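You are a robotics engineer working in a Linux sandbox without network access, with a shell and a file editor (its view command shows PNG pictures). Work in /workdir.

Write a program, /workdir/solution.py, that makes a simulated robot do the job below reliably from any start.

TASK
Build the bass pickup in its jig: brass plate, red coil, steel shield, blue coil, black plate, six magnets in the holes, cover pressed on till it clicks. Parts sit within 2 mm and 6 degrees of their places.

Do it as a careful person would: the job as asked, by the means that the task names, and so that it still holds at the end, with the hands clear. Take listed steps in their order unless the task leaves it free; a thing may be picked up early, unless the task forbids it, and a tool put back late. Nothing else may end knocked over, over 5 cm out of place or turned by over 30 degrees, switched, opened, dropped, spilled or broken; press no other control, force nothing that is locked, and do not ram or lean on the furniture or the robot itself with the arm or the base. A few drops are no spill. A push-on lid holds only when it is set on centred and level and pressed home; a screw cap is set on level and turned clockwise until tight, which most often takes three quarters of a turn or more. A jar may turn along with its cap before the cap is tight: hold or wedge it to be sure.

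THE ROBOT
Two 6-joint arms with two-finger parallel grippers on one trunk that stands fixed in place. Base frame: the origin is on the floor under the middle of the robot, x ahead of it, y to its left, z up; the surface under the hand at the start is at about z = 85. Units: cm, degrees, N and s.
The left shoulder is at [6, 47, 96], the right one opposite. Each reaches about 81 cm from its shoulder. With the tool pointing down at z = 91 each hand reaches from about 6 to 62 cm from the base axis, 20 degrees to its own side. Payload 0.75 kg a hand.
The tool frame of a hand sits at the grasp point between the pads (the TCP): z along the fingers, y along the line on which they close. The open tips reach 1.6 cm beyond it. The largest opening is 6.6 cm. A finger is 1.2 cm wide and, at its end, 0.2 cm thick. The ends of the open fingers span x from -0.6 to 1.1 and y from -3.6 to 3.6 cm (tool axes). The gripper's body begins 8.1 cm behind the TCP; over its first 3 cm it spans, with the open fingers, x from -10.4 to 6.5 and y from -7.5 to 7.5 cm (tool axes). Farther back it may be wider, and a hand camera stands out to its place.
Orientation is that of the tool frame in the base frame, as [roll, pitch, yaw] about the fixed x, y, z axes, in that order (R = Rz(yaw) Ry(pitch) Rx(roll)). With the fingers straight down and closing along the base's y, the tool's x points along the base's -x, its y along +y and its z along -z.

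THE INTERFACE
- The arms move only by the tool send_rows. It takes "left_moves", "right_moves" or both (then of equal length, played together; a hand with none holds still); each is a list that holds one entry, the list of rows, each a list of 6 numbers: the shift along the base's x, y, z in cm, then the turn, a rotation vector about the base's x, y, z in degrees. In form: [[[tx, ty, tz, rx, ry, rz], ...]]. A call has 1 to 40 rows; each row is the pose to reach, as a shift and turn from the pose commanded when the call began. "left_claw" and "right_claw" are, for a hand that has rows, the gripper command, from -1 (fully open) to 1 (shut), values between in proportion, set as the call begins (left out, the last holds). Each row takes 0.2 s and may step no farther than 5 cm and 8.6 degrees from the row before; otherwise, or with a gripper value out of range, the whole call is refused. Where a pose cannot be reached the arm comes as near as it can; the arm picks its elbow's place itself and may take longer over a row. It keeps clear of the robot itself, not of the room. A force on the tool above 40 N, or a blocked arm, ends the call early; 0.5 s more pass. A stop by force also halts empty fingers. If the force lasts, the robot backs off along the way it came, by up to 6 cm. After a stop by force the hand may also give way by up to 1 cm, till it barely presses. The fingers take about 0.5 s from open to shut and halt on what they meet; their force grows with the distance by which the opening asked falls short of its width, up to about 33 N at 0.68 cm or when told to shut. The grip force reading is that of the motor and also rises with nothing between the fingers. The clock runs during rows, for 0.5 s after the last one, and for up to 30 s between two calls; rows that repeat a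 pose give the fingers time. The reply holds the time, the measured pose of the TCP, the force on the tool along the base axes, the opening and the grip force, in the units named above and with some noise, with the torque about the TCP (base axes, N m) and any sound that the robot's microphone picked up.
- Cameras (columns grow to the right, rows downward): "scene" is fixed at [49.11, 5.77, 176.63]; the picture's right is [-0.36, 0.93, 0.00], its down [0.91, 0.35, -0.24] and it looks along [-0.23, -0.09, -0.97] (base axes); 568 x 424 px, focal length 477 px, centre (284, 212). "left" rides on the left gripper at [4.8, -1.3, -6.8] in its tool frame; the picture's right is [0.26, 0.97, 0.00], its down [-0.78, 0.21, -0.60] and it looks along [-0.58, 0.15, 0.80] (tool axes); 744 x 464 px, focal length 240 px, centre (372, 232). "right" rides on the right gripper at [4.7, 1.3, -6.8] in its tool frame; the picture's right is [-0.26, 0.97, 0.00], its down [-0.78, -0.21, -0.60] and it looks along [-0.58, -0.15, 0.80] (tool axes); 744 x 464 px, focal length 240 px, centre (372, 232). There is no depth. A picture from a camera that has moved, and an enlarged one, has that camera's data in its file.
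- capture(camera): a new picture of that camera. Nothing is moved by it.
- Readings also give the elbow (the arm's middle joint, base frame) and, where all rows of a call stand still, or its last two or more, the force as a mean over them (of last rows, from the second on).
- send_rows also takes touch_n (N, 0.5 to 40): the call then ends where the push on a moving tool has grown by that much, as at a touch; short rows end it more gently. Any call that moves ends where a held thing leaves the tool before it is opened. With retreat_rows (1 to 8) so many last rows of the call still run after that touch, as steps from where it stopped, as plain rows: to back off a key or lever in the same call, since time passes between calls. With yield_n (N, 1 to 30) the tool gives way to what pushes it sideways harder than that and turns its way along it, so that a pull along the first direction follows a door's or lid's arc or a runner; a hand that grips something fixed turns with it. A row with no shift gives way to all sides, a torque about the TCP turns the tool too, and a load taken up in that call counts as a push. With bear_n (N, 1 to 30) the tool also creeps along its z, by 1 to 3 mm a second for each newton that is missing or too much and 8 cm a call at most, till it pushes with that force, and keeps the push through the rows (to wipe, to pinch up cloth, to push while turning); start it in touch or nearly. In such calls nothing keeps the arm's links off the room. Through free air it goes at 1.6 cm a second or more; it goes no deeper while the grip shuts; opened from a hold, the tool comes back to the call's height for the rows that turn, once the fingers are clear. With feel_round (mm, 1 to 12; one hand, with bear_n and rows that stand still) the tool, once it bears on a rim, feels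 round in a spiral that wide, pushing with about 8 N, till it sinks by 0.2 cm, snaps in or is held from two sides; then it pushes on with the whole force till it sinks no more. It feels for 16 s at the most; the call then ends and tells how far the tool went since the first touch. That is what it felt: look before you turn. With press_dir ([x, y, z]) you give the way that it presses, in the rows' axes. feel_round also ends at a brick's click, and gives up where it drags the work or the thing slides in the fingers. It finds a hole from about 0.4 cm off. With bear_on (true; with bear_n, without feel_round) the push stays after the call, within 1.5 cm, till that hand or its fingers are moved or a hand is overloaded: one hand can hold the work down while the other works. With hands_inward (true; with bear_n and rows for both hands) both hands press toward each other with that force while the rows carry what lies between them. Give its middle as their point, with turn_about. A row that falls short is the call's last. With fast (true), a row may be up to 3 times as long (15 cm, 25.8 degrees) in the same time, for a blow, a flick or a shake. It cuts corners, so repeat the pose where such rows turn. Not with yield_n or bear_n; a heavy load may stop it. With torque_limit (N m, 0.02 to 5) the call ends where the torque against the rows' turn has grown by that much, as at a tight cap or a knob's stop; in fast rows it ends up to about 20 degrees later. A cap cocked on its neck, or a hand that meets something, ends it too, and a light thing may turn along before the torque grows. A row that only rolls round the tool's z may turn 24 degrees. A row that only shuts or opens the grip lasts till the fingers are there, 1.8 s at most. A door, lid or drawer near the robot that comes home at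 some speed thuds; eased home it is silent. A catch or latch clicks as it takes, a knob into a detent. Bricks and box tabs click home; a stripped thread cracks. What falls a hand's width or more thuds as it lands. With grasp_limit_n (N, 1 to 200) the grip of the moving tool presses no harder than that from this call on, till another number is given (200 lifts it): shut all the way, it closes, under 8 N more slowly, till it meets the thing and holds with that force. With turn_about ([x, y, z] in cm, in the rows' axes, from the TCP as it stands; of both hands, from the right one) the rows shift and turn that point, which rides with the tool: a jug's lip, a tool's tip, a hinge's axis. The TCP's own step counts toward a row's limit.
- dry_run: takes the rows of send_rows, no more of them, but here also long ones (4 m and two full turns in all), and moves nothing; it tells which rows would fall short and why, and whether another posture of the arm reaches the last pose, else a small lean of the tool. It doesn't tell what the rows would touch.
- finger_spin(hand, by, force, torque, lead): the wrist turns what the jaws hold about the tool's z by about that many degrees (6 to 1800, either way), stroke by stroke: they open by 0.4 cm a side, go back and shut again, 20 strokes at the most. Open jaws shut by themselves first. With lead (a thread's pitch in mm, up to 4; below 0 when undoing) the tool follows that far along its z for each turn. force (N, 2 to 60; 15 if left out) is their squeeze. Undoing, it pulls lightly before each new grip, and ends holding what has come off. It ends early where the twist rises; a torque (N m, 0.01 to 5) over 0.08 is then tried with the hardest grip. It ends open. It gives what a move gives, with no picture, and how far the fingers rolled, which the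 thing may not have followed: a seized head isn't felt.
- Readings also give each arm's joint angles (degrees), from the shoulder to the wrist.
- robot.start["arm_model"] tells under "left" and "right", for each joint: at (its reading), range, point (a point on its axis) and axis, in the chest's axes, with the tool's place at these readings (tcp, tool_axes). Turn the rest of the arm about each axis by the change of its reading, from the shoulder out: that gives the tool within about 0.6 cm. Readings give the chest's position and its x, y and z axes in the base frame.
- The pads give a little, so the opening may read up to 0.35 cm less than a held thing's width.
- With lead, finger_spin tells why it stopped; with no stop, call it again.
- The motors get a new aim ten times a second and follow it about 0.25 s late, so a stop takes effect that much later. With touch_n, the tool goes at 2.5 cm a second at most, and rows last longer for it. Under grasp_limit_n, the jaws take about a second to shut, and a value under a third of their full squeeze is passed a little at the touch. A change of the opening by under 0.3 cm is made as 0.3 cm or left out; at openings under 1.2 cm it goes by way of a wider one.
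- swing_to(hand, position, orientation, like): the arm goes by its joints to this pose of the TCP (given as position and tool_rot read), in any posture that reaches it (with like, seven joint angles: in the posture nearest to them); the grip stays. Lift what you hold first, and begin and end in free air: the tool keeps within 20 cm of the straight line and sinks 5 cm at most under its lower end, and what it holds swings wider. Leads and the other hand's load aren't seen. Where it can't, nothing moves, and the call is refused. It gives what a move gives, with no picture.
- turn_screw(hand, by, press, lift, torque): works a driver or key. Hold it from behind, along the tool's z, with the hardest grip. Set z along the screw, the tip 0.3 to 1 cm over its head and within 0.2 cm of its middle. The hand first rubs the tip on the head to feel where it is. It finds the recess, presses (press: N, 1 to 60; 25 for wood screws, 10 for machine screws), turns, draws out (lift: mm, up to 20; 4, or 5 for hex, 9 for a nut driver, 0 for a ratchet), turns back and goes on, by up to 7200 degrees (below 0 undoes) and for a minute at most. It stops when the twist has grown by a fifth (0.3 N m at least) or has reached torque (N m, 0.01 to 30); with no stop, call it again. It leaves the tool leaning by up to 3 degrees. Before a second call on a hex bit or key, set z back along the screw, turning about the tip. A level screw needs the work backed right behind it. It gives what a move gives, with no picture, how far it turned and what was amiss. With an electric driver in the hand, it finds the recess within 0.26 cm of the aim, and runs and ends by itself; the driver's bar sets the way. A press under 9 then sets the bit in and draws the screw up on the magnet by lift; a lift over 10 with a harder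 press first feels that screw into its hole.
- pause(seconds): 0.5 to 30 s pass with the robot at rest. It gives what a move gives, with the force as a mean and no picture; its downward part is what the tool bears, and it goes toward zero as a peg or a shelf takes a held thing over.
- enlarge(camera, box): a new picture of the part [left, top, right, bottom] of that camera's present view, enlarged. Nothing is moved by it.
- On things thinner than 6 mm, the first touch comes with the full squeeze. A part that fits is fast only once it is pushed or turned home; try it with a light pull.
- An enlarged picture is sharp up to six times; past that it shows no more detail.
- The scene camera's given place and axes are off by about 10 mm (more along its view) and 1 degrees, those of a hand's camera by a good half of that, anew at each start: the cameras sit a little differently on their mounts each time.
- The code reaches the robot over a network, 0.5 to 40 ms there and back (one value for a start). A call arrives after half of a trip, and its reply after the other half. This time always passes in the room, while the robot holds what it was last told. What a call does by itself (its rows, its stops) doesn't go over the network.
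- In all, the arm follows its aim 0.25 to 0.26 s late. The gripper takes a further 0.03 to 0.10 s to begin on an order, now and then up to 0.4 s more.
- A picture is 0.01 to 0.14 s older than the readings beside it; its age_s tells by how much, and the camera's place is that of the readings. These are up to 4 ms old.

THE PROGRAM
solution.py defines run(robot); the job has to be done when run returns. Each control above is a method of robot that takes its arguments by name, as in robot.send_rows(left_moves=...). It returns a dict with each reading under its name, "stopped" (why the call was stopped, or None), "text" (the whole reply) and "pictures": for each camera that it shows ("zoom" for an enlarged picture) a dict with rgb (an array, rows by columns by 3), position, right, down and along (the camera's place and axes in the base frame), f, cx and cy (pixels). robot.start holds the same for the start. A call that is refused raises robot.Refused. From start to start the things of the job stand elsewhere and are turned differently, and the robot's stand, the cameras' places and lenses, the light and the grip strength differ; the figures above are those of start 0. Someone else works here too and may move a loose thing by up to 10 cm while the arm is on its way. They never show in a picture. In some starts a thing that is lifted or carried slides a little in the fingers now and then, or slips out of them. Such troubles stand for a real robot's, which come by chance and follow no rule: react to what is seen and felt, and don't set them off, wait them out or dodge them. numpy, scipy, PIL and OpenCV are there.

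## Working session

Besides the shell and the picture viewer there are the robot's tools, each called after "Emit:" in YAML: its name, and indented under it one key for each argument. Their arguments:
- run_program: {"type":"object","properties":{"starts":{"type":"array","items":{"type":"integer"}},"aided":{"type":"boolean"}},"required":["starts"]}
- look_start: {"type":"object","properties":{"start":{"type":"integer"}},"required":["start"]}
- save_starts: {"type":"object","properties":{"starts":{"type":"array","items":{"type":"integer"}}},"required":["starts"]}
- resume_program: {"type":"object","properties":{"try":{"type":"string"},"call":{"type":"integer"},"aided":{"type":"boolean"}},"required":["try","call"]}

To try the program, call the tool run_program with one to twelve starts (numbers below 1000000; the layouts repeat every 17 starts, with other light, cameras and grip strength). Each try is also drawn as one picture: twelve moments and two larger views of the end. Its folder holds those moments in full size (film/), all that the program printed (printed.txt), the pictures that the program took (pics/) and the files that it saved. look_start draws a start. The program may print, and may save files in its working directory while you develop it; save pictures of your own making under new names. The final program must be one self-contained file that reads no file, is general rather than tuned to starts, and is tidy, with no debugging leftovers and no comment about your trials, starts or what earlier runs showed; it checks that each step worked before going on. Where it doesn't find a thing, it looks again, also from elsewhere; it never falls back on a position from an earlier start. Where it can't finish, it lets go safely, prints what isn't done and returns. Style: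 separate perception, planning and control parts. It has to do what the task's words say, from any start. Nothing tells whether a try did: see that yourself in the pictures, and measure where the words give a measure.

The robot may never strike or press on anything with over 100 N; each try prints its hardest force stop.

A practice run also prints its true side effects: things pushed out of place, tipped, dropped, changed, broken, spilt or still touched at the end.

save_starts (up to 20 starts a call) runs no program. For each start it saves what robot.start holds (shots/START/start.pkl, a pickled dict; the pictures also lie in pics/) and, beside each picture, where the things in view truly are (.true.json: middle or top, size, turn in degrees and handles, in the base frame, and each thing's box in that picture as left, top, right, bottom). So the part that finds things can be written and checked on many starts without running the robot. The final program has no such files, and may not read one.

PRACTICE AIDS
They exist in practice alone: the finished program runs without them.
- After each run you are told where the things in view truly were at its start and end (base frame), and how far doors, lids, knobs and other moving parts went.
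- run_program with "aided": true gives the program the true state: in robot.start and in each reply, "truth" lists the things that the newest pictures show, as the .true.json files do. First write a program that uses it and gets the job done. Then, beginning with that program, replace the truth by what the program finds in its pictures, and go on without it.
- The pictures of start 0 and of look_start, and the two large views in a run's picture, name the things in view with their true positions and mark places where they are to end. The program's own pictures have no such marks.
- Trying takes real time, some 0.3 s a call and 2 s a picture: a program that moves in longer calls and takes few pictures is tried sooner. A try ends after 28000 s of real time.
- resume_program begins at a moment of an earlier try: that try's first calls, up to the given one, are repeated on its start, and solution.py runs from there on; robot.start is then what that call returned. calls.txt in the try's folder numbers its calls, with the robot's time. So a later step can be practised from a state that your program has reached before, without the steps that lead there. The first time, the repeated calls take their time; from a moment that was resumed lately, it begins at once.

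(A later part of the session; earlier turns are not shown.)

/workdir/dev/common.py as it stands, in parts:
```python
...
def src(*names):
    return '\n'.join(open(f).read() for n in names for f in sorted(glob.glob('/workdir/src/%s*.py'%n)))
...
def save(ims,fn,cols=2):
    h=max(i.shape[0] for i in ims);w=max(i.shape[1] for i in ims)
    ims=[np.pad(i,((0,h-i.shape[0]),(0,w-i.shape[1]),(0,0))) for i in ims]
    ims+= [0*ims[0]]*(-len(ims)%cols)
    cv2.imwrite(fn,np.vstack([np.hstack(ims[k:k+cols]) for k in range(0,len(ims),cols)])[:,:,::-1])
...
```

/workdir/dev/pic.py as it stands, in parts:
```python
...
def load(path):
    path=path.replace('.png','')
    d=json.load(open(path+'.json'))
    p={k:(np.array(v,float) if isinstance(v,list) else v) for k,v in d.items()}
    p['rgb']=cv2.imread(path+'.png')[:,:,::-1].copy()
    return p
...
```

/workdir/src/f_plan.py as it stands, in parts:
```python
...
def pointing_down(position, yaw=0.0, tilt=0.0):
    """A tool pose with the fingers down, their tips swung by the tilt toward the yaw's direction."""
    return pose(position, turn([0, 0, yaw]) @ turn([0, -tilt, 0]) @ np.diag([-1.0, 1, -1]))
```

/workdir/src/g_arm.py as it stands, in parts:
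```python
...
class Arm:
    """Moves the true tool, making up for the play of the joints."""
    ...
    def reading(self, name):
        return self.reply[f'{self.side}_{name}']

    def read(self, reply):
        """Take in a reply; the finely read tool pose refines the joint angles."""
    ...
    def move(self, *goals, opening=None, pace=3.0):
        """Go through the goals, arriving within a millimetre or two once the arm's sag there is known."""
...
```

```bash
cd /workdir && cat dev/exp10.py dev/an10.py dev/common.py dev/plot.py dev/build.sh && python3 - <<'E'
import pickle,numpy as np
np.set_printoptions(precision=2,suppress=True,linewidth=200)
o=pickle.load(open('runs/010_start3/out.pkl','rb'))
o=[e for e in o if e['side']=='right']
print(len(o))
q0=o[0]['q'];a0=o[0]['aim']
for e in o[:60]:
    print(e['tag'],(e['aim']-a0)[[0,1,2,4]],(e['q']-q0)[[0,1,2,4]],e['tau'][[0,1,2,4]], e['T'][:3,3])
E
```

```text
import pickle
def run(robot):
    L, R = Arm(robot,'left'), Arm(robot,'right')
    L.move(pointing_down([27,42,106]));R.move(pointing_down([27,-42,106]))
    OUT=[]
    def step(a,dq,tag):
        T,J=a.kinematics.forward(a.aim);A=np.linalg.inv(J)[:,:3]
        aim=a.kinematics.solve(moved(T,np.linalg.solve(A[:3],dq)),a.aim);a.send([aim]*3)
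        T,J=a.kinematics.forward(a.joints);f=np.array(a.reply.get(a.side+'_mean force') or a.reading('force'));m=a.reading('torque')+np.cross(-T[:3,2]*.2,f)
        OUT.append(dict(side=a.side,tag=tag,aim=a.aim.copy(),q=a.joints.copy(),tau=J.T@np.r_[f*.573,m],f=f,m=a.reading('torque'),T=T,J=J,t=a.reply['time'],keys=list(a.reply)))
    for a,p,yaw,tilt in ((R,[34,2,95],90,25),(L,[34,6,95],-90,0)):
        if a is L:R.move(pointing_down([27,-42,106]))
        p=np.array(p,float)
        a.move(pointing_down(p+[0,0,4],yaw,tilt));a.move(pointing_down(p+[0,0,1.5],yaw,tilt))
        step(a,[0,0,0],'0')
        for k in range(8):step(a,[0,0,.15],'e+')
        for k in range(16):step(a,[0,0,-.15],'e-')
        for k in range(16):step(a,[0,0,.15],'e+')
        for d in (1,-1,1):
            for k in range(8):step(a,[d*.07,0,0],'j')
        for d,n in ((1,8),(-1,18),(1,9)):
            for k in range(n):step(a,[0,d*.22,0],'s')
    pickle.dump(OUT,open('out.pkl','wb'))
exec(open('dev/common.py').read());exec(src('a'));exec(open('dev/plot.py').read())
D=[]
for f in sorted(glob.glob('runs/01[01]*/out.pkl')):
    O=pickle.load(open(f,'rb'))
    for s in('right','left'):D.append([o for o in O if o['side']==s])
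print(D[0][0]['keys'])
ims=[]
A=lambda d,k:np.array([o[k] for o in d])
for j,sl in((2,slice(0,41)),(0,slice(40,65)),(1,slice(64,100))):
    ims.append(plot([((A(d,'aim')-A(d,'aim')[sl][0])[sl,j],(A(d,'q')-A(d,'q')[sl][0])[sl,j]) for d in D],'q vs aim j%d'%j))
    ims.append(plot([(((A(d,'aim')-A(d,'q'))-(A(d,'aim')-A(d,'q'))[sl][0])[sl,j],A(d,'tau')[sl,j]) for d in D],'tau vs lead j%d'%j))
    ims.append(plot([((A(d,'aim')-A(d,'aim')[sl][0])[sl,4 if j else 5],(A(d,'q')-A(d,'q')[sl][0])[sl,4 if j else 5]) for d in D],'wrist q vs aim'))
save(ims,'dev/a.png',3)
import sys,pickle,json,time,glob
def src(*names):
    return '\n'.join(open(f).read() for n in names for f in sorted(glob.glob('/workdir/src/%s*.py'%n)))
def draw(view,camera,things,blockers=(),s=2,gamma=1):
    im=cv2.resize((255*(view.rgb/255.)**gamma).astype(np.uint8),None,fx=s,fy=s,interpolation=cv2.INTER_CUBIC)
    for t in things:
        e=visible_edges(view,camera,t,list(things)+list(blockers))
        if not len(e[0]): continue
        pts,off,w,_=measure(view,camera,t.frame,e,2)
        for p,o,ww in zip(view.project(pts,camera),off,w/e[2]):
            c=(0,255,0) if abs(o)<1 and ww>.3 else (255,0,255)
            cv2.circle(im,(int((p[0]*s-.5)*16),int((p[1]*s-.5)*16)),12,c,-1,cv2.LINE_AA,4)
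    return im
def save(ims,fn,cols=2):
    h=max(i.shape[0] for i in ims);w=max(i.shape[1] for i in ims)
    ims=[np.pad(i,((0,h-i.shape[0]),(0,w-i.shape[1]),(0,0))) for i in ims]
    ims+= [0*ims[0]]*(-len(ims)%cols)
    cv2.imwrite(fn,np.vstack([np.hstack(ims[k:k+cols]) for k in range(0,len(ims),cols)])[:,:,::-1])
def truth(i):
    T={}
    for c in ['scene','left','right']:
        for t in json.load(open(f'/workdir/shots/{i}/pics/000_{c}.true.json'))['things']: T[(t['name'],tuple(t['centre']))]=t
    out=[]
    for t in T.values():
        n={'pole magnet':'magnet','pickup cover':'cover','pickup parts rack':'parts rack'}.get(t['name'],t['name'])
        if n in SHAPES: out.append(Thing(n,flat_pose([t['centre'][0],t['centre'][1],t['foot_top_z'][0]],t['yaw'])))
    return out
import numpy as np,cv2
def plot(series,title='',size=(500,330)):
    im=np.full((size[1],size[0],3),255,np.uint8);X=np.concatenate([s[0] for s in series]);Y=np.concatenate([s[1] for s in series])
    x0,x1,y0,y1=X.min(),X.max()+1e-6,Y.min(),Y.max()+1e-6
    f=lambda x,y:(int(45+(x-x0)/(x1-x0)*(size[0]-55)),int(size[1]-25-(y-y0)/(y1-y0)*(size[1]-50)))
    for v in np.linspace(y0,y1,6):cv2.line(im,f(x0,v),f(x1,v),(225,225,225));cv2.putText(im,'%.2f'%v,(0,f(x0,v)[1]+3),0,.38,(0,0,0))
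    for v in np.linspace(x0,x1,6):cv2.line(im,f(v,y0),f(v,y1),(225,225,225));cv2.putText(im,'%.2f'%v,(f(v,y0)[0]-22,size[1]-8),0,.38,(0,0,0))
    for (x,y),c in zip(series,[(200,0,0),(0,130,0),(0,0,220),(200,120,0),(150,0,150),(0,150,150)]):
        p=[f(a,b) for a,b in zip(x,y)]
        for a,b in zip(p,p[1:]):cv2.line(im,a,b,c,1,cv2.LINE_AA)
        for a in p:cv2.circle(im,a,2,c,-1)
    cv2.putText(im,title,(50,14),0,.5,(0,0,0));return im
#!/bin/bash
# usage: dev/build.sh [extra files appended]
cd /workdir; cat src/*.py "$@" > solution.py; python -m py_compile solution.py && wc -l solution.py
100
0 [0. 0. 0. 0.] [0. 0. 0. 0.] [ 0.46 -0.26 -1.55  0.42] [33.99  1.98 96.59]
e+ [ 0.    0.    0.15 -0.15] [-0.    0.03  0.19 -0.24] [ 0.39 -0.42 -1.61  0.46] [34.    1.98 96.47]
e+ [ 0.    0.    0.3  -0.29] [-0.01  0.03  0.31 -0.4 ] [ 0.22 -0.4  -1.55  0.46] [34.01  1.98 96.41]
e+ [ 0.    0.    0.45 -0.44] [-0.03  0.03  0.38 -0.44] [ 0.44 -0.6  -1.48  0.45] [34.01  1.96 96.37]
e+ [ 0.    0.    0.6  -0.58] [-0.05  0.03  0.52 -0.59] [ 0.33 -0.6  -1.67  0.44] [34.02  1.95 96.31]
e+ [ 0.    0.    0.75 -0.73] [-0.06  0.03  1.01 -0.81] [ 0.24 -0.09 -1.66  0.44] [33.96  1.84 96.02]
e+ [ 0.    0.    0.9  -0.87] [-0.06  0.01  1.18 -1.  ] [ 0.19  0.16 -1.56  0.42] [33.96  1.83 95.95]
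e+ [ 0.    0.    1.05 -1.02] [-0.07  0.02  1.43 -1.19] [ 0.34  0.15 -1.59  0.43] [33.93  1.8  95.81]
e+ [ 0.    0.    1.2  -1.16] [-0.06 -0.01  1.59 -1.31] [ 0.38  0.21 -1.58  0.41] [33.91  1.78 95.75]
e- [ 0.    0.    1.05 -1.02] [-0.07  0.    1.61 -1.31] [ 0.12 -0.13 -0.71  0.07] [33.91  1.77 95.73]
e- [ 0.    0.    0.9  -0.87] [-0.07  0.    1.61 -1.31] [ 0.11 -0.13 -0.18  0.06] [33.91  1.77 95.73]
e- [ 0.    0.    0.75 -0.73] [-0.07  0.    1.61 -1.31] [-0.02 -0.1   0.22 -0.18] [33.91  1.77 95.73]
e- [ 0.    0.    0.6  -0.58] [-0.07  0.02  1.53 -1.11] [-0.19 -0.32  1.84 -0.41] [33.88  1.75 95.74]
e- [ 0.    0.    0.45 -0.44] [-0.07  0.01  1.5  -1.1 ] [ 0.37 -0.34  1.7  -0.37] [33.89  1.76 95.77]
e- [ 0.    0.    0.3  -0.29] [-0.1   0.04  1.34 -0.89] [ 0.04 -0.12  2.15 -0.38] [33.9   1.75 95.82]
e- [ 0.    0.    0.15 -0.15] [-0.1   0.02  1.31 -0.91] [ 0.19 -0.24  1.87 -0.36] [33.92  1.76 95.86]
e- [-0.  0. -0. -0.] [-0.1   0.04  1.23 -0.72] [-0.09  0.69  1.28 -0.41] [33.9   1.74 95.87]
e- [-0.   -0.   -0.15  0.15] [-0.11  0.    1.21 -0.69] [-0.17  0.61  1.23 -0.38] [33.91  1.73 95.91]
e- [-0.   -0.   -0.3   0.29] [-0.11  0.    0.99 -0.41] [-0.28  0.2   2.18 -0.38] [33.89  1.74 96.02]
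e- [-0.   -0.   -0.45  0.44] [-0.08  0.03  0.78 -0.31] [-0.29  0.35  2.24 -0.34] [33.91  1.79 96.11]
e- [-0.   -0.   -0.6   0.58] [-0.09  0.05  0.63 -0.11] [-0.07  0.09  2.15 -0.38] [33.91  1.78 96.16]
e- [-0.   -0.   -0.75  0.73] [-0.08  0.05  0.44  0.  ] [ 0.04 -0.03  2.06 -0.39] [33.91  1.83 96.28]
e- [-0.   -0.   -0.9   0.87] [-0.1   0.04  0.24  0.17] [ 0.06  0.06  2.15 -0.4 ] [33.94  1.85 96.4 ]
e- [-0.   -0.   -1.05  1.02] [-0.11  0.03  0.11  0.38] [ 0.07 -0.18  2.01 -0.41] [33.93  1.83 96.46]
e- [-0.   -0.   -1.2   1.16] [-0.1   0.04 -0.06  0.52] [-0.02 -0.11  1.96 -0.38] [33.94  1.85 96.54]
e+ [-0.   -0.   -1.05  1.02] [-0.11  0.02 -0.09  0.52] [ 0.11 -0.02  1.49 -0.01] [33.95  1.86 96.58]
e+ [-0.   -0.   -0.9   0.87] [-0.11  0.05 -0.15  0.52] [ 0.11 -0.15  1.14 -0.04] [33.97  1.87 96.59]
e+ [-0.   -0.   -0.75  0.73] [-0.11  0.03 -0.11  0.49] [-0.07  0.09 -0.58  0.32] [33.97  1.87 96.59]
e+ [-0.   -0.   -0.6   0.58] [-0.12  0.05 -0.13  0.38] [-0.13  0.28 -0.99  0.4 ] [34.    1.9  96.59]
e+ [-0.   -0.   -0.45  0.44] [-0.11  0.06  0.12  0.09] [-0.07  0.4  -1.52  0.45] [34.01  1.89 96.46]
e+ [-0.   -0.   -0.3   0.29] [-0.11 -0.    0.3  -0.07] [-0.12  0.27 -1.66  0.39] [34.    1.87 96.42]
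e+ [-0.   -0.   -0.15  0.14] [-0.12  0.04  0.4  -0.21] [ 0.02  0.39 -1.52  0.46] [34.02  1.86 96.33]
e+ [-0.  0. -0. -0.] [-0.12  0.02  0.5  -0.32] [ 0.1   0.48 -1.48  0.43] [34.02  1.86 96.3 ]
e+ [ 0.    0.    0.15 -0.15] [-0.12  0.02  0.58 -0.39] [-0.07  0.28 -1.63  0.44] [34.02  1.85 96.26]
e+ [ 0.    0.    0.3  -0.29] [-0.12 -0.01  0.89 -0.69] [-0.02  0.18 -1.68  0.39] [34.02  1.81 96.12]
e+ [ 0.    0.    0.45 -0.44] [-0.13 -0.01  0.92 -0.68] [ 0.08  0.32 -1.52  0.42] [34.01  1.8  96.1 ]
e+ [ 0.    0.    0.6  -0.58] [-0.08 -0.01  1.09 -0.82] [-0.13  0.22 -1.65  0.41] [33.96  1.8  96.01]
e+ [ 0.    0.    0.75 -0.73] [-0.11 -0.03  1.31 -0.96] [ 0.02  0.43 -1.65  0.41] [33.96  1.75 95.9 ]
e+ [ 0.    0.    0.9  -0.87] [-0.09 -0.06  1.65 -1.19] [-0.07  0.39 -1.71  0.42] [33.92  1.7  95.75]
e+ [ 0.    0.    1.05 -1.02] [-0.09 -0.05  1.67 -1.38] [-0.07  0.21 -1.46  0.44] [33.95  1.74 95.74]
e+ [ 0.    0.    1.2  -1.16] [-0.09 -0.01  1.93 -1.64] [ 0.1   0.27 -1.6   0.42] [33.93  1.73 95.57]
j [ 0.07  0.    1.2  -1.18] [-0.08 -0.04  2.01 -1.72] [ 0.    0.   -0.51  0.15] [33.92  1.73 95.56]
j [ 0.14  0.    1.2  -1.2 ] [-0.07 -0.04  2.02 -1.73] [-0.13  0.09 -0.35  0.13] [33.91  1.73 95.55]
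j [ 0.21  0.    1.2  -1.21] [-0.06 -0.03  2.04 -1.73] [-0.26  0.18 -0.62  0.31] [33.9   1.73 95.54]
j [ 0.28  0.    1.2  -1.23] [-0.05 -0.04  2.05 -1.72] [-0.25  0.18 -0.61  0.3 ] [33.88  1.73 95.53]
j [ 0.35  0.    1.2  -1.25] [ 0.12 -0.04  2.05 -1.69] [-0.37 -0.3   0.25  0.25] [33.73  1.81 95.54]
j [ 0.42  0.    1.2  -1.27] [ 0.2  -0.03  2.03 -1.73] [-0.34 -0.39  0.34  0.22] [33.68  1.86 95.54]
j [ 0.49  0.    1.2  -1.28] [ 0.2  -0.02  2.   -1.72] [-0.36 -0.53  0.21  0.24] [33.68  1.87 95.55]
j [ 0.56  0.    1.2  -1.3 ] [ 0.31 -0.06  2.03 -1.71] [-0.34 -0.21  0.48  0.22] [33.59  1.9  95.57]
j [ 0.49  0.    1.2  -1.28] [ 0.31 -0.06  2.02 -1.71] [-0.39 -0.26  0.42  0.2 ] [33.59  1.91 95.58]
j [ 0.42  0.    1.2  -1.27] [ 0.32 -0.06  2.   -1.72] [-0.22 -0.57  0.8   0.04] [33.59  1.92 95.59]
j [ 0.35  0.    1.2  -1.25] [ 0.32 -0.06  2.   -1.72] [ 0.09 -0.2  -0.1   0.1 ] [33.59  1.92 95.59]
j [ 0.28  0.    1.2  -1.23] [ 0.31 -0.06  1.99 -1.72] [ 0.32 -0.22  0.05 -0.05] [33.6   1.92 95.59]
j [ 0.21  0.    1.2  -1.21] [ 0.3  -0.04  1.97 -1.71] [ 0.44 -0.21  0.06 -0.03] [33.61  1.92 95.59]
j [ 0.14  0.    1.2  -1.2 ] [ 0.27 -0.02  1.93 -1.67] [ 0.36 -0.25  0.16 -0.08] [33.63  1.91 95.59]
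j [ 0.07  0.    1.2  -1.18] [ 0.25 -0.01  1.91 -1.67] [ 0.41 -0.16  0.24 -0.08] [33.65  1.91 95.59]
j [ 0.    0.    1.2  -1.16] [ 0.13  0.02  1.89 -1.71] [ 0.23 -0.35  0.49 -0.21] [33.77  1.87 95.58]
j [ 0.07  0.    1.2  -1.18] [ 0.11  0.    1.91 -1.73] [ 0.17 -0.35  0.26 -0.16] [33.78  1.86 95.59]
j [ 0.14  0.    1.2  -1.2 ] [ 0.11  0.    1.91 -1.73] [-0.02 -0.02  0.19 -0.04] [33.78  1.86 95.59]
j [ 0.21  0.    1.2  -1.21] [ 0.11  0.02  1.91 -1.71] [ 0.14  0.38 -1.25  0.14] [33.78  1.85 95.57]
```

```bash
cd /workdir && cat dev/t2.py dev/exp8.py && cat > dev/exp11.py <<'E'

import pickle
def run(robot):
    L, R = Arm(robot,'left'), Arm(robot,'right')
    OUT=dict(start={k:v for k,v in robot.start.items()},fingers={})
    for a,s in ((L,1),(R,-1)):
        pics=[robot.start['pictures'][a.side]]
        for p in ([27,s*24,108],[27,s*33,106],[27,s*42,106]):
            a.move(pointing_down(p))
            pics.append(dict(robot.capture(camera=a.side)['pictures'][a.side],q=a.joints,opening=a.opening,T=a.tool,pos=a.reading('position'),rot=a.reading('tool_rot')))
        OUT['fingers'][a.side]=pics
    OUT['scene']=robot.capture(camera='scene')['pictures']['scene']
    pickle.dump(OUT,open('out.pkl','wb'))
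E
dev/build.sh dev/exp11.py
```

```text
exec(open('dev/common.py').read());exec(src('a','b','c'))
np.set_printoptions(precision=2,suppress=True,linewidth=200)
P=pickle.load(open('runs/005_start0/pics.pkl','rb'))
def nominal(side):
    s=1 if side=='right' else -1
    R=np.array([[-0.2556*s,0.9667,0],[-0.7760,-0.2052*s,-0.5965],[-0.5766,-0.1525*s,0.8026]]).T
    return pose([4.8,1.3*s,-6.8],Rotation.from_matrix(R).as_matrix())
def mount(side,idx):
    c=nominal(side);vs=[View(P[i]) for i in idx];op=P[idx[0]]['opening']
    t=Thing('f',np.eye(4),shape=finger_shape(op))
    res=[]
    for v in vs:
        m=best_motions(v,c,[t],[],motion_grid(np.zeros(3),[1.3,1.3,1.6,0,0,0],[.1,.1,.2,1,1,1],c[:3,:3]),2)[0]
        c1=fit(vs,inverse(m)@c,[.3,.3,.3,.5,.5,.5],[t]);res.append((t.support,c1));print(side,t.support,difference(c1,c))
    return max(res,key=lambda r:r[0])[1]
M={'right':mount('right',[5,6,37,38]),'left':mount('left',[53,56,62,63])}
pickle.dump(M,open('dev/m0.pkl','wb'))
W=truth(0)+[Thing('jig',flat_pose([34.4,4.3,85],-89),(.5,.5,0,0,0,1))]
def prep(p):
    v=View(p)
    for h in finger_hulls(p['opening']): v.blank(cv2.convexHull(v.project(h,M[p['side']]).astype(np.float32)))
    return v
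ims=[];out={}
for i in [37,38,39,40,44,47,6,53,56,62,63,64]:
    p=P[i];v=prep(p);cam=p['T']@M[p['side']];t0=time.time()
    ms=best_motions(v,cam,W,[],motion_grid(cam[:3,3],[1.5,1.5,1,6,6,6],[.75,.75,1,1.5,1.5,1.5]),5,3)
    best=None
    for m in ms:
        Wc=[Thing(t.name,t.frame,t.doubt) for t in W]
        c=fit([v],inverse(m)@cam,[1,1,1,3,3,3],Wc,reaches=(10,7,5,4,2.5,2,1.5))
        sc=sum(t.seen*t.support for t in Wc)/sum(t.seen for t in Wc)
        if best is None or sc>best[0]: best=(sc,c,Wc)
    sc,c,Wc=best
    print(i,'%.2f'%sc,difference(c@inverse(M[p['side']]),p['T']),Wc[-1].frame[:2,3],'%.1f'%yaw_of(Wc[-1].frame),'%.1fs'%(time.time()-t0))
    ims.append(draw(v,c,Wc,s=1))
save(ims[:6],'dev/a.png');save(ims[6:],'dev/b.png')
def run(robot):
    L, R = Arm(robot,'left'), Arm(robot,'right')
    PICS=[]
    def shot(a,tag,box=None):
        p=(robot.enlarge(camera=a.side,box=box)['pictures']['zoom'] if box else robot.capture(camera=a.side)['pictures'][a.side])
        p=dict(p);p.update(side=a.side,tag=tag,q=a.q.copy(),T=a.T.copy(),tau=a.tau,opening=6.61);PICS.append(p)
    L.go(down([30,32,106],0)); R.go(down([30,-35,110],0))
    S=[dict(robot.capture(camera='scene')['pictures']['scene'])]
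    for b in ([140,160,424,372],[140,160,282,266],[240,190,382,296]): S.append(dict(robot.enlarge(camera='scene',box=b)['pictures']['zoom']))
    pickle.dump(S,open('scene.pkl','wb'))
    R.go(down([32,-12,100],0,0))
    for p,yaw,tilt in (([33,-3,95],0,5),([33,-3,91],0,10),([35,-1,92],90,5),([35,1,91],90,10),([34,0,91],45,10)):
        R.go(down(p,yaw,tilt));R.go(down(p,yaw,tilt));shot(R,'jig');shot(R,'jigz',[186,0,558,232])
    R.go(down([32,-12,100],0,0));R.go(down([30,-35,110],0))
    L.go(down([33,14,100],0,0))
    for p,yaw,tilt in (([33,10,95],0,0),([34,10,91],0,5),([35,10,92],-90,0),([35,7,91],-90,10),([34,9,91],-45,5),([41,12,95],0,10),([43,5.5,93],0,20)):
        L.go(down(p,yaw,tilt));L.go(down(p,yaw,tilt));shot(L,'jig');shot(L,'jigz',[186,0,558,232])
    L.go(down([33,14,100],0,0))
    pickle.dump(PICS,open('pics.pkl','wb'))
767 solution.py
```

Emit:
run_program:
  starts: [17,18,19,20,21,22,23,24,25,26,27,28]

```text
start 17: the program ran to its end; ended at 12 s after 13 calls; force stops 0; side effects: none; picture: runs/011_start17/film.png
truly, at the start (base frame, cm): brass plate middle [48.1, 5.5, 87.7], turned 1.0 degrees; red coil middle [48.2, -7.3, 86.8], turned 1.0 degrees; steel shield middle [48.3, -13.5, 86.4], turned 1.0 degrees; blue coil middle [48.1, 11.9, 86.8], turned 1.0 degrees; black plate middle [48.2, -1.1, 86.4], turned 1.0 degrees; pole magnet middle [33.2, -12.6, 86.9], turned -90.0 degrees; pole magnet middle [33.2, -16.6, 86.9], turned -90.0 degrees; pole magnet middle [33.2, -20.6, 86.9], turned -90.0 degrees; pole magnet middle [37.0, -12.6, 86.9], turned -90.0 degrees; pole magnet middle [37.0, -16.6, 86.9], turned -90.0 degrees; pole magnet middle [37.0, -20.6, 86.9], turned -90.0 degrees; pickup cover middle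 [48.0, 18.5, 87.6], turned 1.0 degrees; magnet rack middle [35.1, -16.6, 85.7], turned -90.0 degrees; pickup parts rack middle [48.1, 2.3, 85.6], turned -89.0 degrees; sanding block middle [63.0, -1.0, 86.5], turned -10.0 degrees; felt buffing block middle [63.0, -13.0, 86.5], turned -78.0 degrees
truly, at the end (base frame, cm): brass plate middle [48.1, 5.5, 87.7], turned 1.0 degrees; red coil middle [48.2, -7.3, 86.8], turned 1.0 degrees; steel shield middle [48.3, -13.5, 86.4], turned 1.0 degrees; blue coil middle [48.1, 11.9, 86.8], turned 1.0 degrees; black plate middle [48.2, -1.1, 86.4], turned 1.0 degrees; pole magnet middle [33.2, -12.6, 86.9], turned -90.0 degrees; pole magnet middle [33.2, -16.6, 86.9], turned -90.0 degrees; pole magnet middle [33.2, -20.6, 86.9], turned -90.0 degrees; pole magnet middle [37.0, -12.6, 86.9], turned -90.0 degrees; pole magnet middle [37.0, -16.6, 86.9], turned -90.0 degrees; pole magnet middle [37.0, -20.6, 86.9], turned -90.0 degrees; pickup cover middle [48.0, 18.5, 87.6], turned 1.0 degrees; magnet rack middle [35.1, -16.6, 85.7], turned -90.0 degrees

start 18: the program ran to its end; ended at 12 s after 13 calls; force stops 0; side effects: none; picture: runs/011_start18/film.png
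truly, at the start (base frame, cm): brass plate middle [47.8, 1.3, 87.7], turned -2.0 degrees; red coil middle [47.4, -11.5, 86.8], turned -2.0 degrees; steel shield middle [47.1, -17.7, 86.4], turned -2.0 degrees; blue coil middle [48.1, 7.7, 86.8], turned -2.0 degrees; black plate middle [47.6, -5.3, 86.4], turned -2.0 degrees; pole magnet middle [31.3, -19.0, 86.9], turned -80.0 degrees; pole magnet middle [31.9, -23.0, 86.9], turned -80.0 degrees; pole magnet middle [32.6, -26.9, 86.9], turned -80.0 degrees; pole magnet middle [35.0, -18.4, 86.9], turned -80.0 degrees; pole magnet middle [35.7, -22.3, 86.9], turned -80.0 degrees; pole magnet middle [36.3, -26.3, 86.9], turned -80.0 degrees; pickup cover middle [48.3, 14.3, 87.6], turned -2.0 degrees; magnet rack middle [33.8, -22.7, 85.7], turned -80.0 degrees; pickup parts rack middle [47.7, -1.9, 85.6], turned -92.0 degrees; sanding block middle [63.0, -11.0, 86.5], turned -10.0 degrees
truly, at the end (base frame, cm): brass plate middle [47.8, 1.3, 87.7], turned -2.0 degrees; red coil middle [47.4, -11.5, 86.8], turned -2.0 degrees; steel shield middle [47.1, -17.7, 86.4], turned -2.0 degrees; blue coil middle [48.1, 7.7, 86.8], turned -2.0 degrees; black plate middle [47.6, -5.3, 86.4], turned -2.0 degrees; pole magnet middle [31.3, -19.0, 86.9], turned -80.0 degrees; pole magnet middle [31.9, -23.0, 86.9], turned -80.0 degrees; pole magnet middle [32.6, -26.9, 86.9], turned -80.0 degrees; pole magnet middle [35.0, -18.4, 86.9], turned -80.0 degrees; pole magnet middle [35.7, -22.3, 86.9], turned -80.0 degrees; pole magnet middle [36.3, -26.3, 86.9], turned -80.0 degrees; pickup cover middle [48.3, 14.3, 87.6], turned -2.0 degrees; magnet rack middle [33.8, -22.7, 85.7], turned -80.0 degrees; wax tin lid middle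 [65.0, -33.0, 87.9], turned -90.0 degrees; wax tin middle [65.0, -33.0, 86.4], turned -90.0 degrees

start 19: the program ran to its end; ended at 12 s after 13 calls; force stops 0; side effects: none; picture: runs/011_start19/film.png
truly, at the start (base frame, cm): brass plate middle [41.7, 6.0, 87.7], turned 0.0 degrees; red coil middle [41.7, -6.8, 86.8], turned 0.0 degrees; steel shield middle [41.7, -13.0, 86.4], turned 0.0 degrees; blue coil middle [41.6, 12.4, 86.8], turned 0.0 degrees; black plate middle [41.7, -0.6, 86.4], turned 0.0 degrees; pole magnet middle [26.6, -9.2, 86.9], turned -93.0 degrees; pole magnet middle [26.4, -13.2, 86.9], turned -93.0 degrees; pole magnet middle [26.2, -17.2, 86.9], turned -93.0 degrees; pole magnet middle [30.4, -9.4, 86.9], turned -93.0 degrees; pole magnet middle [30.2, -13.4, 86.9], turned -93.0 degrees; pole magnet middle [30.0, -17.4, 86.9], turned -93.0 degrees; pickup cover middle [41.6, 19.0, 87.6], turned 0.0 degrees; magnet rack middle [28.3, -13.3, 85.7], turned -93.0 degrees; pickup parts rack middle [41.7, 2.8, 85.6], turned -90.0 degrees; felt buffing block middle [58.0, -13.0, 86.5], turned -78.0 degrees; wax tin lid middle [60.0, -23.0, 87.9], turned -90.0 degrees
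truly, at the end (base frame, cm): brass plate middle [41.7, 6.0, 87.7], turned 0.0 degrees; red coil middle [41.7, -6.8, 86.8], turned 0.0 degrees; steel shield middle [41.7, -13.0, 86.4], turned 0.0 degrees; blue coil middle [41.6, 12.4, 86.8], turned 0.0 degrees; black plate middle [41.7, -0.6, 86.4], turned 0.0 degrees; pole magnet middle [26.6, -9.2, 86.9], turned -93.0 degrees; pole magnet middle [26.4, -13.2, 86.9], turned -93.0 degrees; pole magnet middle [26.2, -17.2, 86.9], turned -93.0 degrees; pole magnet middle [30.4, -9.4, 86.9], turned -93.0 degrees; pole magnet middle [30.2, -13.4, 86.9], turned -93.0 degrees; pole magnet middle [30.0, -17.4, 86.9], turned -93.0 degrees; pickup cover middle [41.6, 19.0, 87.6], turned 0.0 degrees; magnet rack middle [28.3, -13.3, 85.7], turned -93.0 degrees; wax tin lid middle [60.0, -23.0, 87.9], turned -90.0 degrees; wax tin middle [60.0, -23.0, 86.4], turned -90.0 degrees

start 20: the program ran to its end; ended at 11 s after 13 calls; force stops 0; side effects: none; picture: runs/011_start20/film.png
truly, at the start (base frame, cm): brass plate middle [47.4, 5.8, 87.7], turned 1.0 degrees; red coil middle [47.6, -7.0, 86.8], turned 1.0 degrees; steel shield middle [47.7, -13.2, 86.4], turned 1.0 degrees; blue coil middle [47.4, 12.2, 86.8], turned 1.0 degrees; black plate middle [47.5, -0.8, 86.4], turned 1.0 degrees; pole magnet middle [32.2, -9.9, 86.9], turned -81.0 degrees; pole magnet middle [32.8, -13.8, 86.9], turned -81.0 degrees; pole magnet middle [33.4, -17.8, 86.9], turned -81.0 degrees; pole magnet middle [36.0, -9.3, 86.9], turned -81.0 degrees; pole magnet middle [36.6, -13.3, 86.9], turned -81.0 degrees; pole magnet middle [37.2, -17.2, 86.9], turned -81.0 degrees; pickup cover middle [47.3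, 18.8, 87.6], turned 1.0 degrees; magnet rack middle [34.7, -13.6, 85.7], turned -81.0 degrees; pickup parts rack middle [47.5, 2.6, 85.6], turned -89.0 degrees; felt buffing block middle [63.0, -8.0, 86.5], turned -78.0 degrees; wax tin lid middle [65.0, -18.0, 87.9], turned -90.0 degrees
truly, at the end (base frame, cm): brass plate middle [47.4, 5.8, 87.7], turned 1.0 degrees; red coil middle [47.6, -7.0, 86.8], turned 1.0 degrees; steel shield middle [47.7, -13.2, 86.4], turned 1.0 degrees; blue coil middle [47.4, 12.2, 86.8], turned 1.0 degrees; black plate middle [47.5, -0.8, 86.4], turned 1.0 degrees; pole magnet middle [32.2, -9.9, 86.9], turned -81.0 degrees; pole magnet middle [32.8, -13.8, 86.9], turned -81.0 degrees; pole magnet middle [33.4, -17.8, 86.9], turned -81.0 degrees; pole magnet middle [36.0, -9.3, 86.9], turned -81.0 degrees; pole magnet middle [36.6, -13.3, 86.9], turned -81.0 degrees; pole magnet middle [37.2, -17.2, 86.9], turned -81.0 degrees; pickup cover middle [47.3, 18.8, 87.6], turned 1.0 degrees; magnet rack middle [34.7, -13.6, 85.7], turned -81.0 degrees

start 21: the program ran to its end; ended at 12 s after 13 calls; force stops 0; side effects: none; picture: runs/011_start21/film.png
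truly, at the start (base frame, cm): brass plate middle [47.5, 6.2, 87.7], turned -2.0 degrees; red coil middle [47.0, -6.5, 86.8], turned -2.0 degrees; steel shield middle [46.8, -12.7, 86.4], turned -2.0 degrees; blue coil middle [47.7, 12.6, 86.8], turned -2.0 degrees; black plate middle [47.2, -0.3, 86.4], turned -2.0 degrees; pole magnet middle [31.4, -19.5, 86.9], turned -94.0 degrees; pole magnet middle [31.2, -23.5, 86.9], turned -94.0 degrees; pole magnet middle [30.9, -27.5, 86.9], turned -94.0 degrees; pole magnet middle [35.2, -19.7, 86.9], turned -94.0 degrees; pole magnet middle [35.0, -23.7, 86.9], turned -94.0 degrees; pole magnet middle [34.7, -27.7, 86.9], turned -94.0 degrees; pickup cover middle [48.0, 19.2, 87.6], turned -2.0 degrees; magnet rack middle [33.1, -23.6, 85.7], turned -94.0 degrees; pickup parts rack middle [47.4, 3.1, 85.6], turned -92.0 degrees; wax tin lid middle [65.0, -28.0, 87.9], turned -90.0 degrees; felt buffing block middle [63.0, -18.0, 86.5], turned -78.0 degrees
truly, at the end (base frame, cm): brass plate middle [47.5, 6.2, 87.7], turned -2.0 degrees; red coil middle [47.0, -6.5, 86.8], turned -2.0 degrees; steel shield middle [46.8, -12.7, 86.4], turned -2.0 degrees; blue coil middle [47.7, 12.6, 86.8], turned -2.0 degrees; black plate middle [47.2, -0.3, 86.4], turned -2.0 degrees; pole magnet middle [31.4, -19.5, 86.9], turned -94.0 degrees; pole magnet middle [31.2, -23.5, 86.9], turned -94.0 degrees; pole magnet middle [30.9, -27.5, 86.9], turned -94.0 degrees; pole magnet middle [35.2, -19.7, 86.9], turned -94.0 degrees; pole magnet middle [35.0, -23.7, 86.9], turned -94.0 degrees; pole magnet middle [34.7, -27.7, 86.9], turned -94.0 degrees; pickup cover middle [48.0, 19.2, 87.6], turned -2.0 degrees; magnet rack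 middle [33.1, -23.6, 85.7], turned -94.0 degrees; wax tin lid middle [65.0, -28.0, 87.9], turned -90.0 degrees

start 22: the program ran to its end; ended at 12 s after 13 calls; force stops 0; side effects: none; picture: runs/011_start22/film.png
truly, at the start (base frame, cm): brass plate middle [42.4, 1.9, 87.7], turned -1.0 degrees; red coil middle [42.2, -10.9, 86.8], turned -1.0 degrees; steel shield middle [42.1, -17.1, 86.4], turned -1.0 degrees; blue coil middle [42.5, 8.3, 86.8], turned -1.0 degrees; black plate middle [42.3, -4.7, 86.4], turned -1.0 degrees; pole magnet middle [28.1, -16.1, 86.9], turned -105.0 degrees; pole magnet middle [27.1, -19.9, 86.9], turned -105.0 degrees; pole magnet middle [26.0, -23.8, 86.9], turned -105.0 degrees; pole magnet middle [31.8, -17.0, 86.9], turned -105.0 degrees; pole magnet middle [30.7, -20.9, 86.9], turned -105.0 degrees; pole magnet middle [29.7, -24.8, 86.9], turned -105.0 degrees; pickup cover middle [42.6, 14.9, 87.6], turned -1.0 degrees; magnet rack middle [28.9, -20.4, 85.7], turned -105.0 degrees; pickup parts rack middle [42.3, -1.3, 85.6], turned -91.0 degrees; wax tin lid middle [60.0, -28.0, 87.9], turned -90.0 degrees; felt buffing block middle [58.0, -18.0, 86.5], turned -78.0 degrees
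truly, at the end (base frame, cm): brass plate middle [42.4, 1.9, 87.7], turned -1.0 degrees; red coil middle [42.2, -10.9, 86.8], turned -1.0 degrees; steel shield middle [42.1, -17.1, 86.4], turned -1.0 degrees; blue coil middle [42.5, 8.3, 86.8], turned -1.0 degrees; black plate middle [42.3, -4.7, 86.4], turned -1.0 degrees; pole magnet middle [28.1, -16.1, 86.9], turned -105.0 degrees; pole magnet middle [27.1, -19.9, 86.9], turned -105.0 degrees; pole magnet middle [26.0, -23.8, 86.9], turned -105.0 degrees; pole magnet middle [31.8, -17.0, 86.9], turned -105.0 degrees; pole magnet middle [30.7, -20.9, 86.9], turned -105.0 degrees; pole magnet middle [29.7, -24.8, 86.9], turned -105.0 degrees; pickup cover middle [42.6, 14.9, 87.6], turned -1.0 degrees; magnet rack middle [28.9, -20.4, 85.7], turned -105.0 degrees; wax tin lid middle [60.0, -28.0, 87.9], turned -90.0 degrees; wax tin middle [60.0, -28.0, 86.4], turned -90.0 degrees; felt buffing block middle [58.0, -18.0, 86.5], turned -78.0 degrees

start 23: the program ran to its end; ended at 12 s after 13 calls; force stops 0; side effects: none; picture: runs/011_start23/film.png
truly, at the start (base frame, cm): brass plate middle [47.4, 0.6, 87.7], turned -1.0 degrees; red coil middle [47.1, -12.2, 86.8], turned -1.0 degrees; steel shield middle [47.0, -18.4, 86.4], turned -1.0 degrees; blue coil middle [47.5, 7.0, 86.8], turned -1.0 degrees; black plate middle [47.2, -6.0, 86.4], turned -1.0 degrees; pole magnet middle [33.1, -14.3, 86.9], turned -97.0 degrees; pole magnet middle [32.6, -18.2, 86.9], turned -97.0 degrees; pole magnet middle [32.1, -22.2, 86.9], turned -97.0 degrees; pole magnet middle [36.9, -14.7, 86.9], turned -97.0 degrees; pole magnet middle [36.4, -18.7, 86.9], turned -97.0 degrees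; pole magnet middle [35.9, -22.7, 86.9], turned -97.0 degrees; pickup cover middle [47.6, 13.6, 87.6], turned -1.0 degrees; magnet rack middle [34.5, -18.5, 85.7], turned -97.0 degrees; pickup parts rack middle [47.3, -2.6, 85.6], turned -91.0 degrees; sanding block middle [63.0, -6.0, 86.5], turned -10.0 degrees; felt buffing block middle [63.0, -18.0, 86.5], turned -78.0 degrees
truly, at the end (base frame, cm): brass plate middle [47.4, 0.6, 87.7], turned -1.0 degrees; red coil middle [47.1, -12.2, 86.8], turned -1.0 degrees; steel shield middle [47.0, -18.4, 86.4], turned -1.0 degrees; blue coil middle [47.5, 7.0, 86.8], turned -1.0 degrees; black plate middle [47.2, -6.0, 86.4], turned -1.0 degrees; pole magnet middle [33.1, -14.3, 86.9], turned -97.0 degrees; pole magnet middle [32.6, -18.2, 86.9], turned -97.0 degrees; pole magnet middle [32.1, -22.2, 86.9], turned -97.0 degrees; pole magnet middle [36.9, -14.7, 86.9], turned -97.0 degrees; pole magnet middle [36.4, -18.7, 86.9], turned -97.0 degrees; pole magnet middle [35.9, -22.7, 86.9], turned -97.0 degrees; pickup cover middle [47.6, 13.6, 87.6], turned -1.0 degrees; magnet rack middle [34.5, -18.5, 85.7], turned -97.0 degrees; wax tin lid middle [65.0, -28.0, 87.9], turned -90.0 degrees

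start 24: the program ran to its end; ended at 12 s after 13 calls; force stops 0; side effects: none; picture: runs/011_start24/film.png
truly, at the start (base frame, cm): brass plate middle [42.8, 16.9, 87.7], turned 2.0 degrees; red coil middle [43.2, 4.1, 86.8], turned 2.0 degrees; steel shield middle [43.5, -2.1, 86.4], turned 2.0 degrees; blue coil middle [42.6, 23.3, 86.8], turned 2.0 degrees; black plate middle [43.0, 10.3, 86.4], turned 2.0 degrees; pole magnet middle [27.4, -8.0, 86.9], turned -89.0 degrees; pole magnet middle [27.5, -12.0, 86.9], turned -89.0 degrees; pole magnet middle [27.5, -16.0, 86.9], turned -89.0 degrees; pole magnet middle [31.2, -7.9, 86.9], turned -89.0 degrees; pole magnet middle [31.3, -11.9, 86.9], turned -89.0 degrees; pole magnet middle [31.3, -15.9, 86.9], turned -89.0 degrees; pickup cover middle [42.4, 29.9, 87.6], turned 2.0 degrees; magnet rack middle [29.4, -12.0, 85.7], turned -89.0 degrees; pickup parts rack middle [42.9, 13.7, 85.6], turned -88.0 degrees; felt buffing block middle [58.0, -8.0, 86.5], turned -78.0 degrees; sanding block middle [58.0, 4.0, 86.5], turned -10.0 degrees
truly, at the end (base frame, cm): brass plate middle [42.8, 16.9, 87.7], turned 2.0 degrees; red coil middle [43.2, 4.1, 86.8], turned 2.0 degrees; steel shield middle [43.5, -2.1, 86.4], turned 2.0 degrees; blue coil middle [42.6, 23.3, 86.8], turned 2.0 degrees; black plate middle [43.0, 10.3, 86.4], turned 2.0 degrees; pole magnet middle [27.5, -16.0, 86.9], turned -89.0 degrees; pole magnet middle [31.3, -11.9, 86.9], turned -89.0 degrees; pole magnet middle [31.3, -15.9, 86.9], turned -89.0 degrees; pickup cover middle [42.4, 29.9, 87.6], turned 2.0 degrees; magnet rack middle [29.4, -12.0, 85.7], turned -89.0 degrees; pickup parts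 rack middle [42.9, 13.7, 85.6], turned -88.0 degrees; wax tin lid middle [60.0, -18.0, 87.9], turned -90.0 degrees

start 25: the program ran to its end; ended at 12 s after 13 calls; force stops 0; side effects: none; picture: runs/011_start25/film.png
truly, at the start (base frame, cm): brass plate middle [47.4, 6.8, 87.7], turned 0.0 degrees; red coil middle [47.3, -6.0, 86.8], turned 0.0 degrees; steel shield middle [47.3, -12.2, 86.4], turned 0.0 degrees; blue coil middle [47.4, 13.2, 86.8], turned 0.0 degrees; black plate middle [47.3, 0.2, 86.4], turned 0.0 degrees; pole magnet middle [32.5, -3.9, 86.9], turned -94.0 degrees; pole magnet middle [32.2, -7.9, 86.9], turned -94.0 degrees; pole magnet middle [31.9, -11.9, 86.9], turned -94.0 degrees; pole magnet middle [36.3, -4.2, 86.9], turned -94.0 degrees; pole magnet middle [36.0, -8.2, 86.9], turned -94.0 degrees; pole magnet middle [35.7, -12.2, 86.9], turned -94.0 degrees; pickup cover middle [47.5, 19.8, 87.6], turned 0.0 degrees; magnet rack middle [34.1, -8.1, 85.7], turned -94.0 degrees; pickup parts rack middle [47.4, 3.6, 85.6], turned -90.0 degrees; sanding block middle [63.0, 4.0, 86.5], turned -10.0 degrees; felt buffing block middle [63.0, -8.0, 86.5], turned -78.0 degrees
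truly, at the end (base frame, cm): brass plate middle [47.4, 6.8, 87.7], turned 0.0 degrees; red coil middle [47.3, -6.0, 86.8], turned 0.0 degrees; steel shield middle [47.3, -12.2, 86.4], turned 0.0 degrees; blue coil middle [47.4, 13.2, 86.8], turned 0.0 degrees; black plate middle [47.3, 0.2, 86.4], turned 0.0 degrees; pole magnet middle [31.9, -11.9, 86.9], turned -94.0 degrees; pole magnet middle [36.0, -8.2, 86.9], turned -94.0 degrees; pole magnet middle [35.7, -12.2, 86.9], turned -94.0 degrees; pickup cover middle [47.5, 19.8, 87.6], turned 0.0 degrees; magnet rack middle [34.1, -8.1, 85.7], turned -94.0 degrees

start 26: the program ran to its end; ended at 12 s after 13 calls; force stops 0; side effects: none; picture: runs/011_start26/film.png
truly, at the start (base frame, cm): brass plate middle [47.8, 8.0, 87.7], turned -1.0 degrees; red coil middle [47.6, -4.8, 86.8], turned -1.0 degrees; steel shield middle [47.5, -11.0, 86.4], turned -1.0 degrees; blue coil middle [47.9, 14.4, 86.8], turned -1.0 degrees; black plate middle [47.7, 1.4, 86.4], turned -1.0 degrees; pole magnet middle [32.2, -6.1, 86.9], turned -91.0 degrees; pole magnet middle [32.1, -10.1, 86.9], turned -91.0 degrees; pole magnet middle [32.0, -14.1, 86.9], turned -91.0 degrees; pole magnet middle [36.0, -6.2, 86.9], turned -91.0 degrees; pole magnet middle [35.9, -10.2, 86.9], turned -91.0 degrees; pole magnet middle [35.8, -14.2, 86.9], turned -91.0 degrees; pickup cover middle [48.0, 21.0, 87.6], turned -1.0 degrees; magnet rack middle [34.0, -10.2, 85.7], turned -91.0 degrees; pickup parts rack middle [47.7, 4.8, 85.6], turned -91.0 degrees; felt buffing block middle [63.0, -8.0, 86.5], turned -78.0 degrees; sanding block middle [63.0, 4.0, 86.5], turned -10.0 degrees
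truly, at the end (base frame, cm): brass plate middle [47.8, 8.0, 87.7], turned -1.0 degrees; red coil middle [47.6, -4.8, 86.8], turned -1.0 degrees; steel shield middle [47.5, -11.0, 86.4], turned -1.0 degrees; blue coil middle [47.9, 14.4, 86.8], turned -1.0 degrees; black plate middle [47.7, 1.4, 86.4], turned -1.0 degrees; pole magnet middle [32.0, -14.1, 86.9], turned -91.0 degrees; pole magnet middle [35.9, -10.2, 86.9], turned -91.0 degrees; pole magnet middle [35.8, -14.2, 86.9], turned -91.0 degrees; pickup cover middle [48.0, 21.0, 87.6], turned -1.0 degrees; magnet rack middle [34.0, -10.2, 85.7], turned -91.0 degrees

start 27: the program ran to its end; ended at 12 s after 13 calls; force stops 0; side effects: none; picture: runs/011_start27/film.png
truly, at the start (base frame, cm): brass plate middle [53.0, -1.3, 87.7], turned -3.0 degrees; red coil middle [52.4, -14.1, 86.8], turned -3.0 degrees; steel shield middle [52.1, -20.3, 86.4], turned -3.0 degrees; blue coil middle [53.3, 5.1, 86.8], turned -3.0 degrees; black plate middle [52.7, -7.9, 86.4], turned -3.0 degrees; pole magnet middle [37.2, -16.0, 86.9], turned -96.0 degrees; pole magnet middle [36.8, -20.0, 86.9], turned -96.0 degrees; pole magnet middle [36.3, -24.0, 86.9], turned -96.0 degrees; pole magnet middle [41.0, -16.5, 86.9], turned -96.0 degrees; pole magnet middle [40.5, -20.4, 86.9], turned -96.0 degrees; pole magnet middle [40.1, -24.4, 86.9], turned -96.0 degrees; pickup cover middle [53.6, 11.7, 87.6], turned -3.0 degrees; magnet rack middle [38.7, -20.2, 85.7], turned -96.0 degrees; pickup parts rack middle [52.8, -4.5, 85.6], turned -93.0 degrees; felt buffing block middle [68.0, -18.0, 86.5], turned -78.0 degrees; wax tin lid middle [70.0, -28.0, 87.9], turned -90.0 degrees
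truly, at the end (base frame, cm): brass plate middle [53.0, -1.3, 87.7], turned -3.0 degrees; red coil middle [52.4, -14.1, 86.8], turned -3.0 degrees; steel shield middle [52.1, -20.3, 86.4], turned -3.0 degrees; blue coil middle [53.3, 5.1, 86.8], turned -3.0 degrees; black plate middle [52.7, -7.9, 86.4], turned -3.0 degrees; pole magnet middle [37.2, -16.0, 86.9], turned -96.0 degrees; pole magnet middle [36.8, -20.0, 86.9], turned -96.0 degrees; pole magnet middle [36.3, -24.0, 86.9], turned -96.0 degrees; pole magnet middle [41.0, -16.5, 86.9], turned -96.0 degrees; pole magnet middle [40.5, -20.4, 86.9], turned -96.0 degrees; pole magnet middle [40.1, -24.4, 86.9], turned -96.0 degrees; pickup cover middle [53.6, 11.7, 87.6], turned -3.0 degrees; magnet rack middle [38.7, -20.2, 85.7], turned -96.0 degrees

start 28: the program ran to its end; ended at 12 s after 13 calls; force stops 0; side effects: none; picture: runs/011_start28/film.png
truly, at the start (base frame, cm): brass plate middle [42.2, 9.7, 87.7], turned 2.0 degrees; red coil middle [42.6, -3.1, 86.8], turned 2.0 degrees; steel shield middle [42.8, -9.3, 86.4], turned 2.0 degrees; blue coil middle [42.0, 16.1, 86.8], turned 2.0 degrees; black plate middle [42.4, 3.1, 86.4], turned 2.0 degrees; pole magnet middle [26.6, -4.5, 86.9], turned -87.0 degrees; pole magnet middle [26.8, -8.5, 86.9], turned -87.0 degrees; pole magnet middle [27.1, -12.5, 86.9], turned -87.0 degrees; pole magnet middle [30.4, -4.3, 86.9], turned -87.0 degrees; pole magnet middle [30.6, -8.3, 86.9], turned -87.0 degrees; pole magnet middle [30.8, -12.3, 86.9], turned -87.0 degrees; pickup cover middle [41.8, 22.7, 87.6], turned 2.0 degrees; magnet rack middle [28.7, -8.4, 85.7], turned -87.0 degrees; pickup parts rack middle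 [42.3, 6.5, 85.6], turned -88.0 degrees; sanding block middle [58.0, 4.0, 86.5], turned -10.0 degrees; felt buffing block middle [58.0, -8.0, 86.5], turned -78.0 degrees
truly, at the end (base frame, cm): brass plate middle [42.2, 9.7, 87.7], turned 2.0 degrees; red coil middle [42.6, -3.1, 86.8], turned 2.0 degrees; steel shield middle [42.8, -9.3, 86.4], turned 2.0 degrees; blue coil middle [42.0, 16.1, 86.8], turned 2.0 degrees; black plate middle [42.4, 3.1, 86.4], turned 2.0 degrees; pole magnet middle [26.6, -4.5, 86.9], turned -87.0 degrees; pole magnet middle [26.8, -8.5, 86.9], turned -87.0 degrees; pole magnet middle [27.1, -12.5, 86.9], turned -87.0 degrees; pole magnet middle [30.4, -4.3, 86.9], turned -87.0 degrees; pole magnet middle [30.6, -8.3, 86.9], turned -87.0 degrees; pole magnet middle [30.8, -12.3, 86.9], turned -87.0 degrees; pickup cover middle [41.8, 22.7, 87.6], turned 2.0 degrees; magnet rack middle [28.7, -8.4, 85.7], turned -87.0 degrees; pickup parts rack middle [42.3, 6.5, 85.6], turned -88.0 degrees; wax tin lid middle [60.0, -18.0, 87.9], turned -90.0 degrees
```

```bash
cd /workdir && cat > dev/v1.py <<'E'
exec(open('dev/common.py').read());exec(src('a'))
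O=[pickle.load(open(f'runs/011_start{i}/out.pkl','rb')) for i in range(17,29)]
save([o['scene']['rgb'] for o in O],'dev/a.png',3)
save([cv2.resize(p['rgb'],None,fx=.6,fy=.6,interpolation=cv2.INTER_AREA) for o in O[:2] for s in('left','right') for p in o['fingers'][s]],'dev/b.png',4)
E
python dev/v1.py
```

```text
(no output)
```

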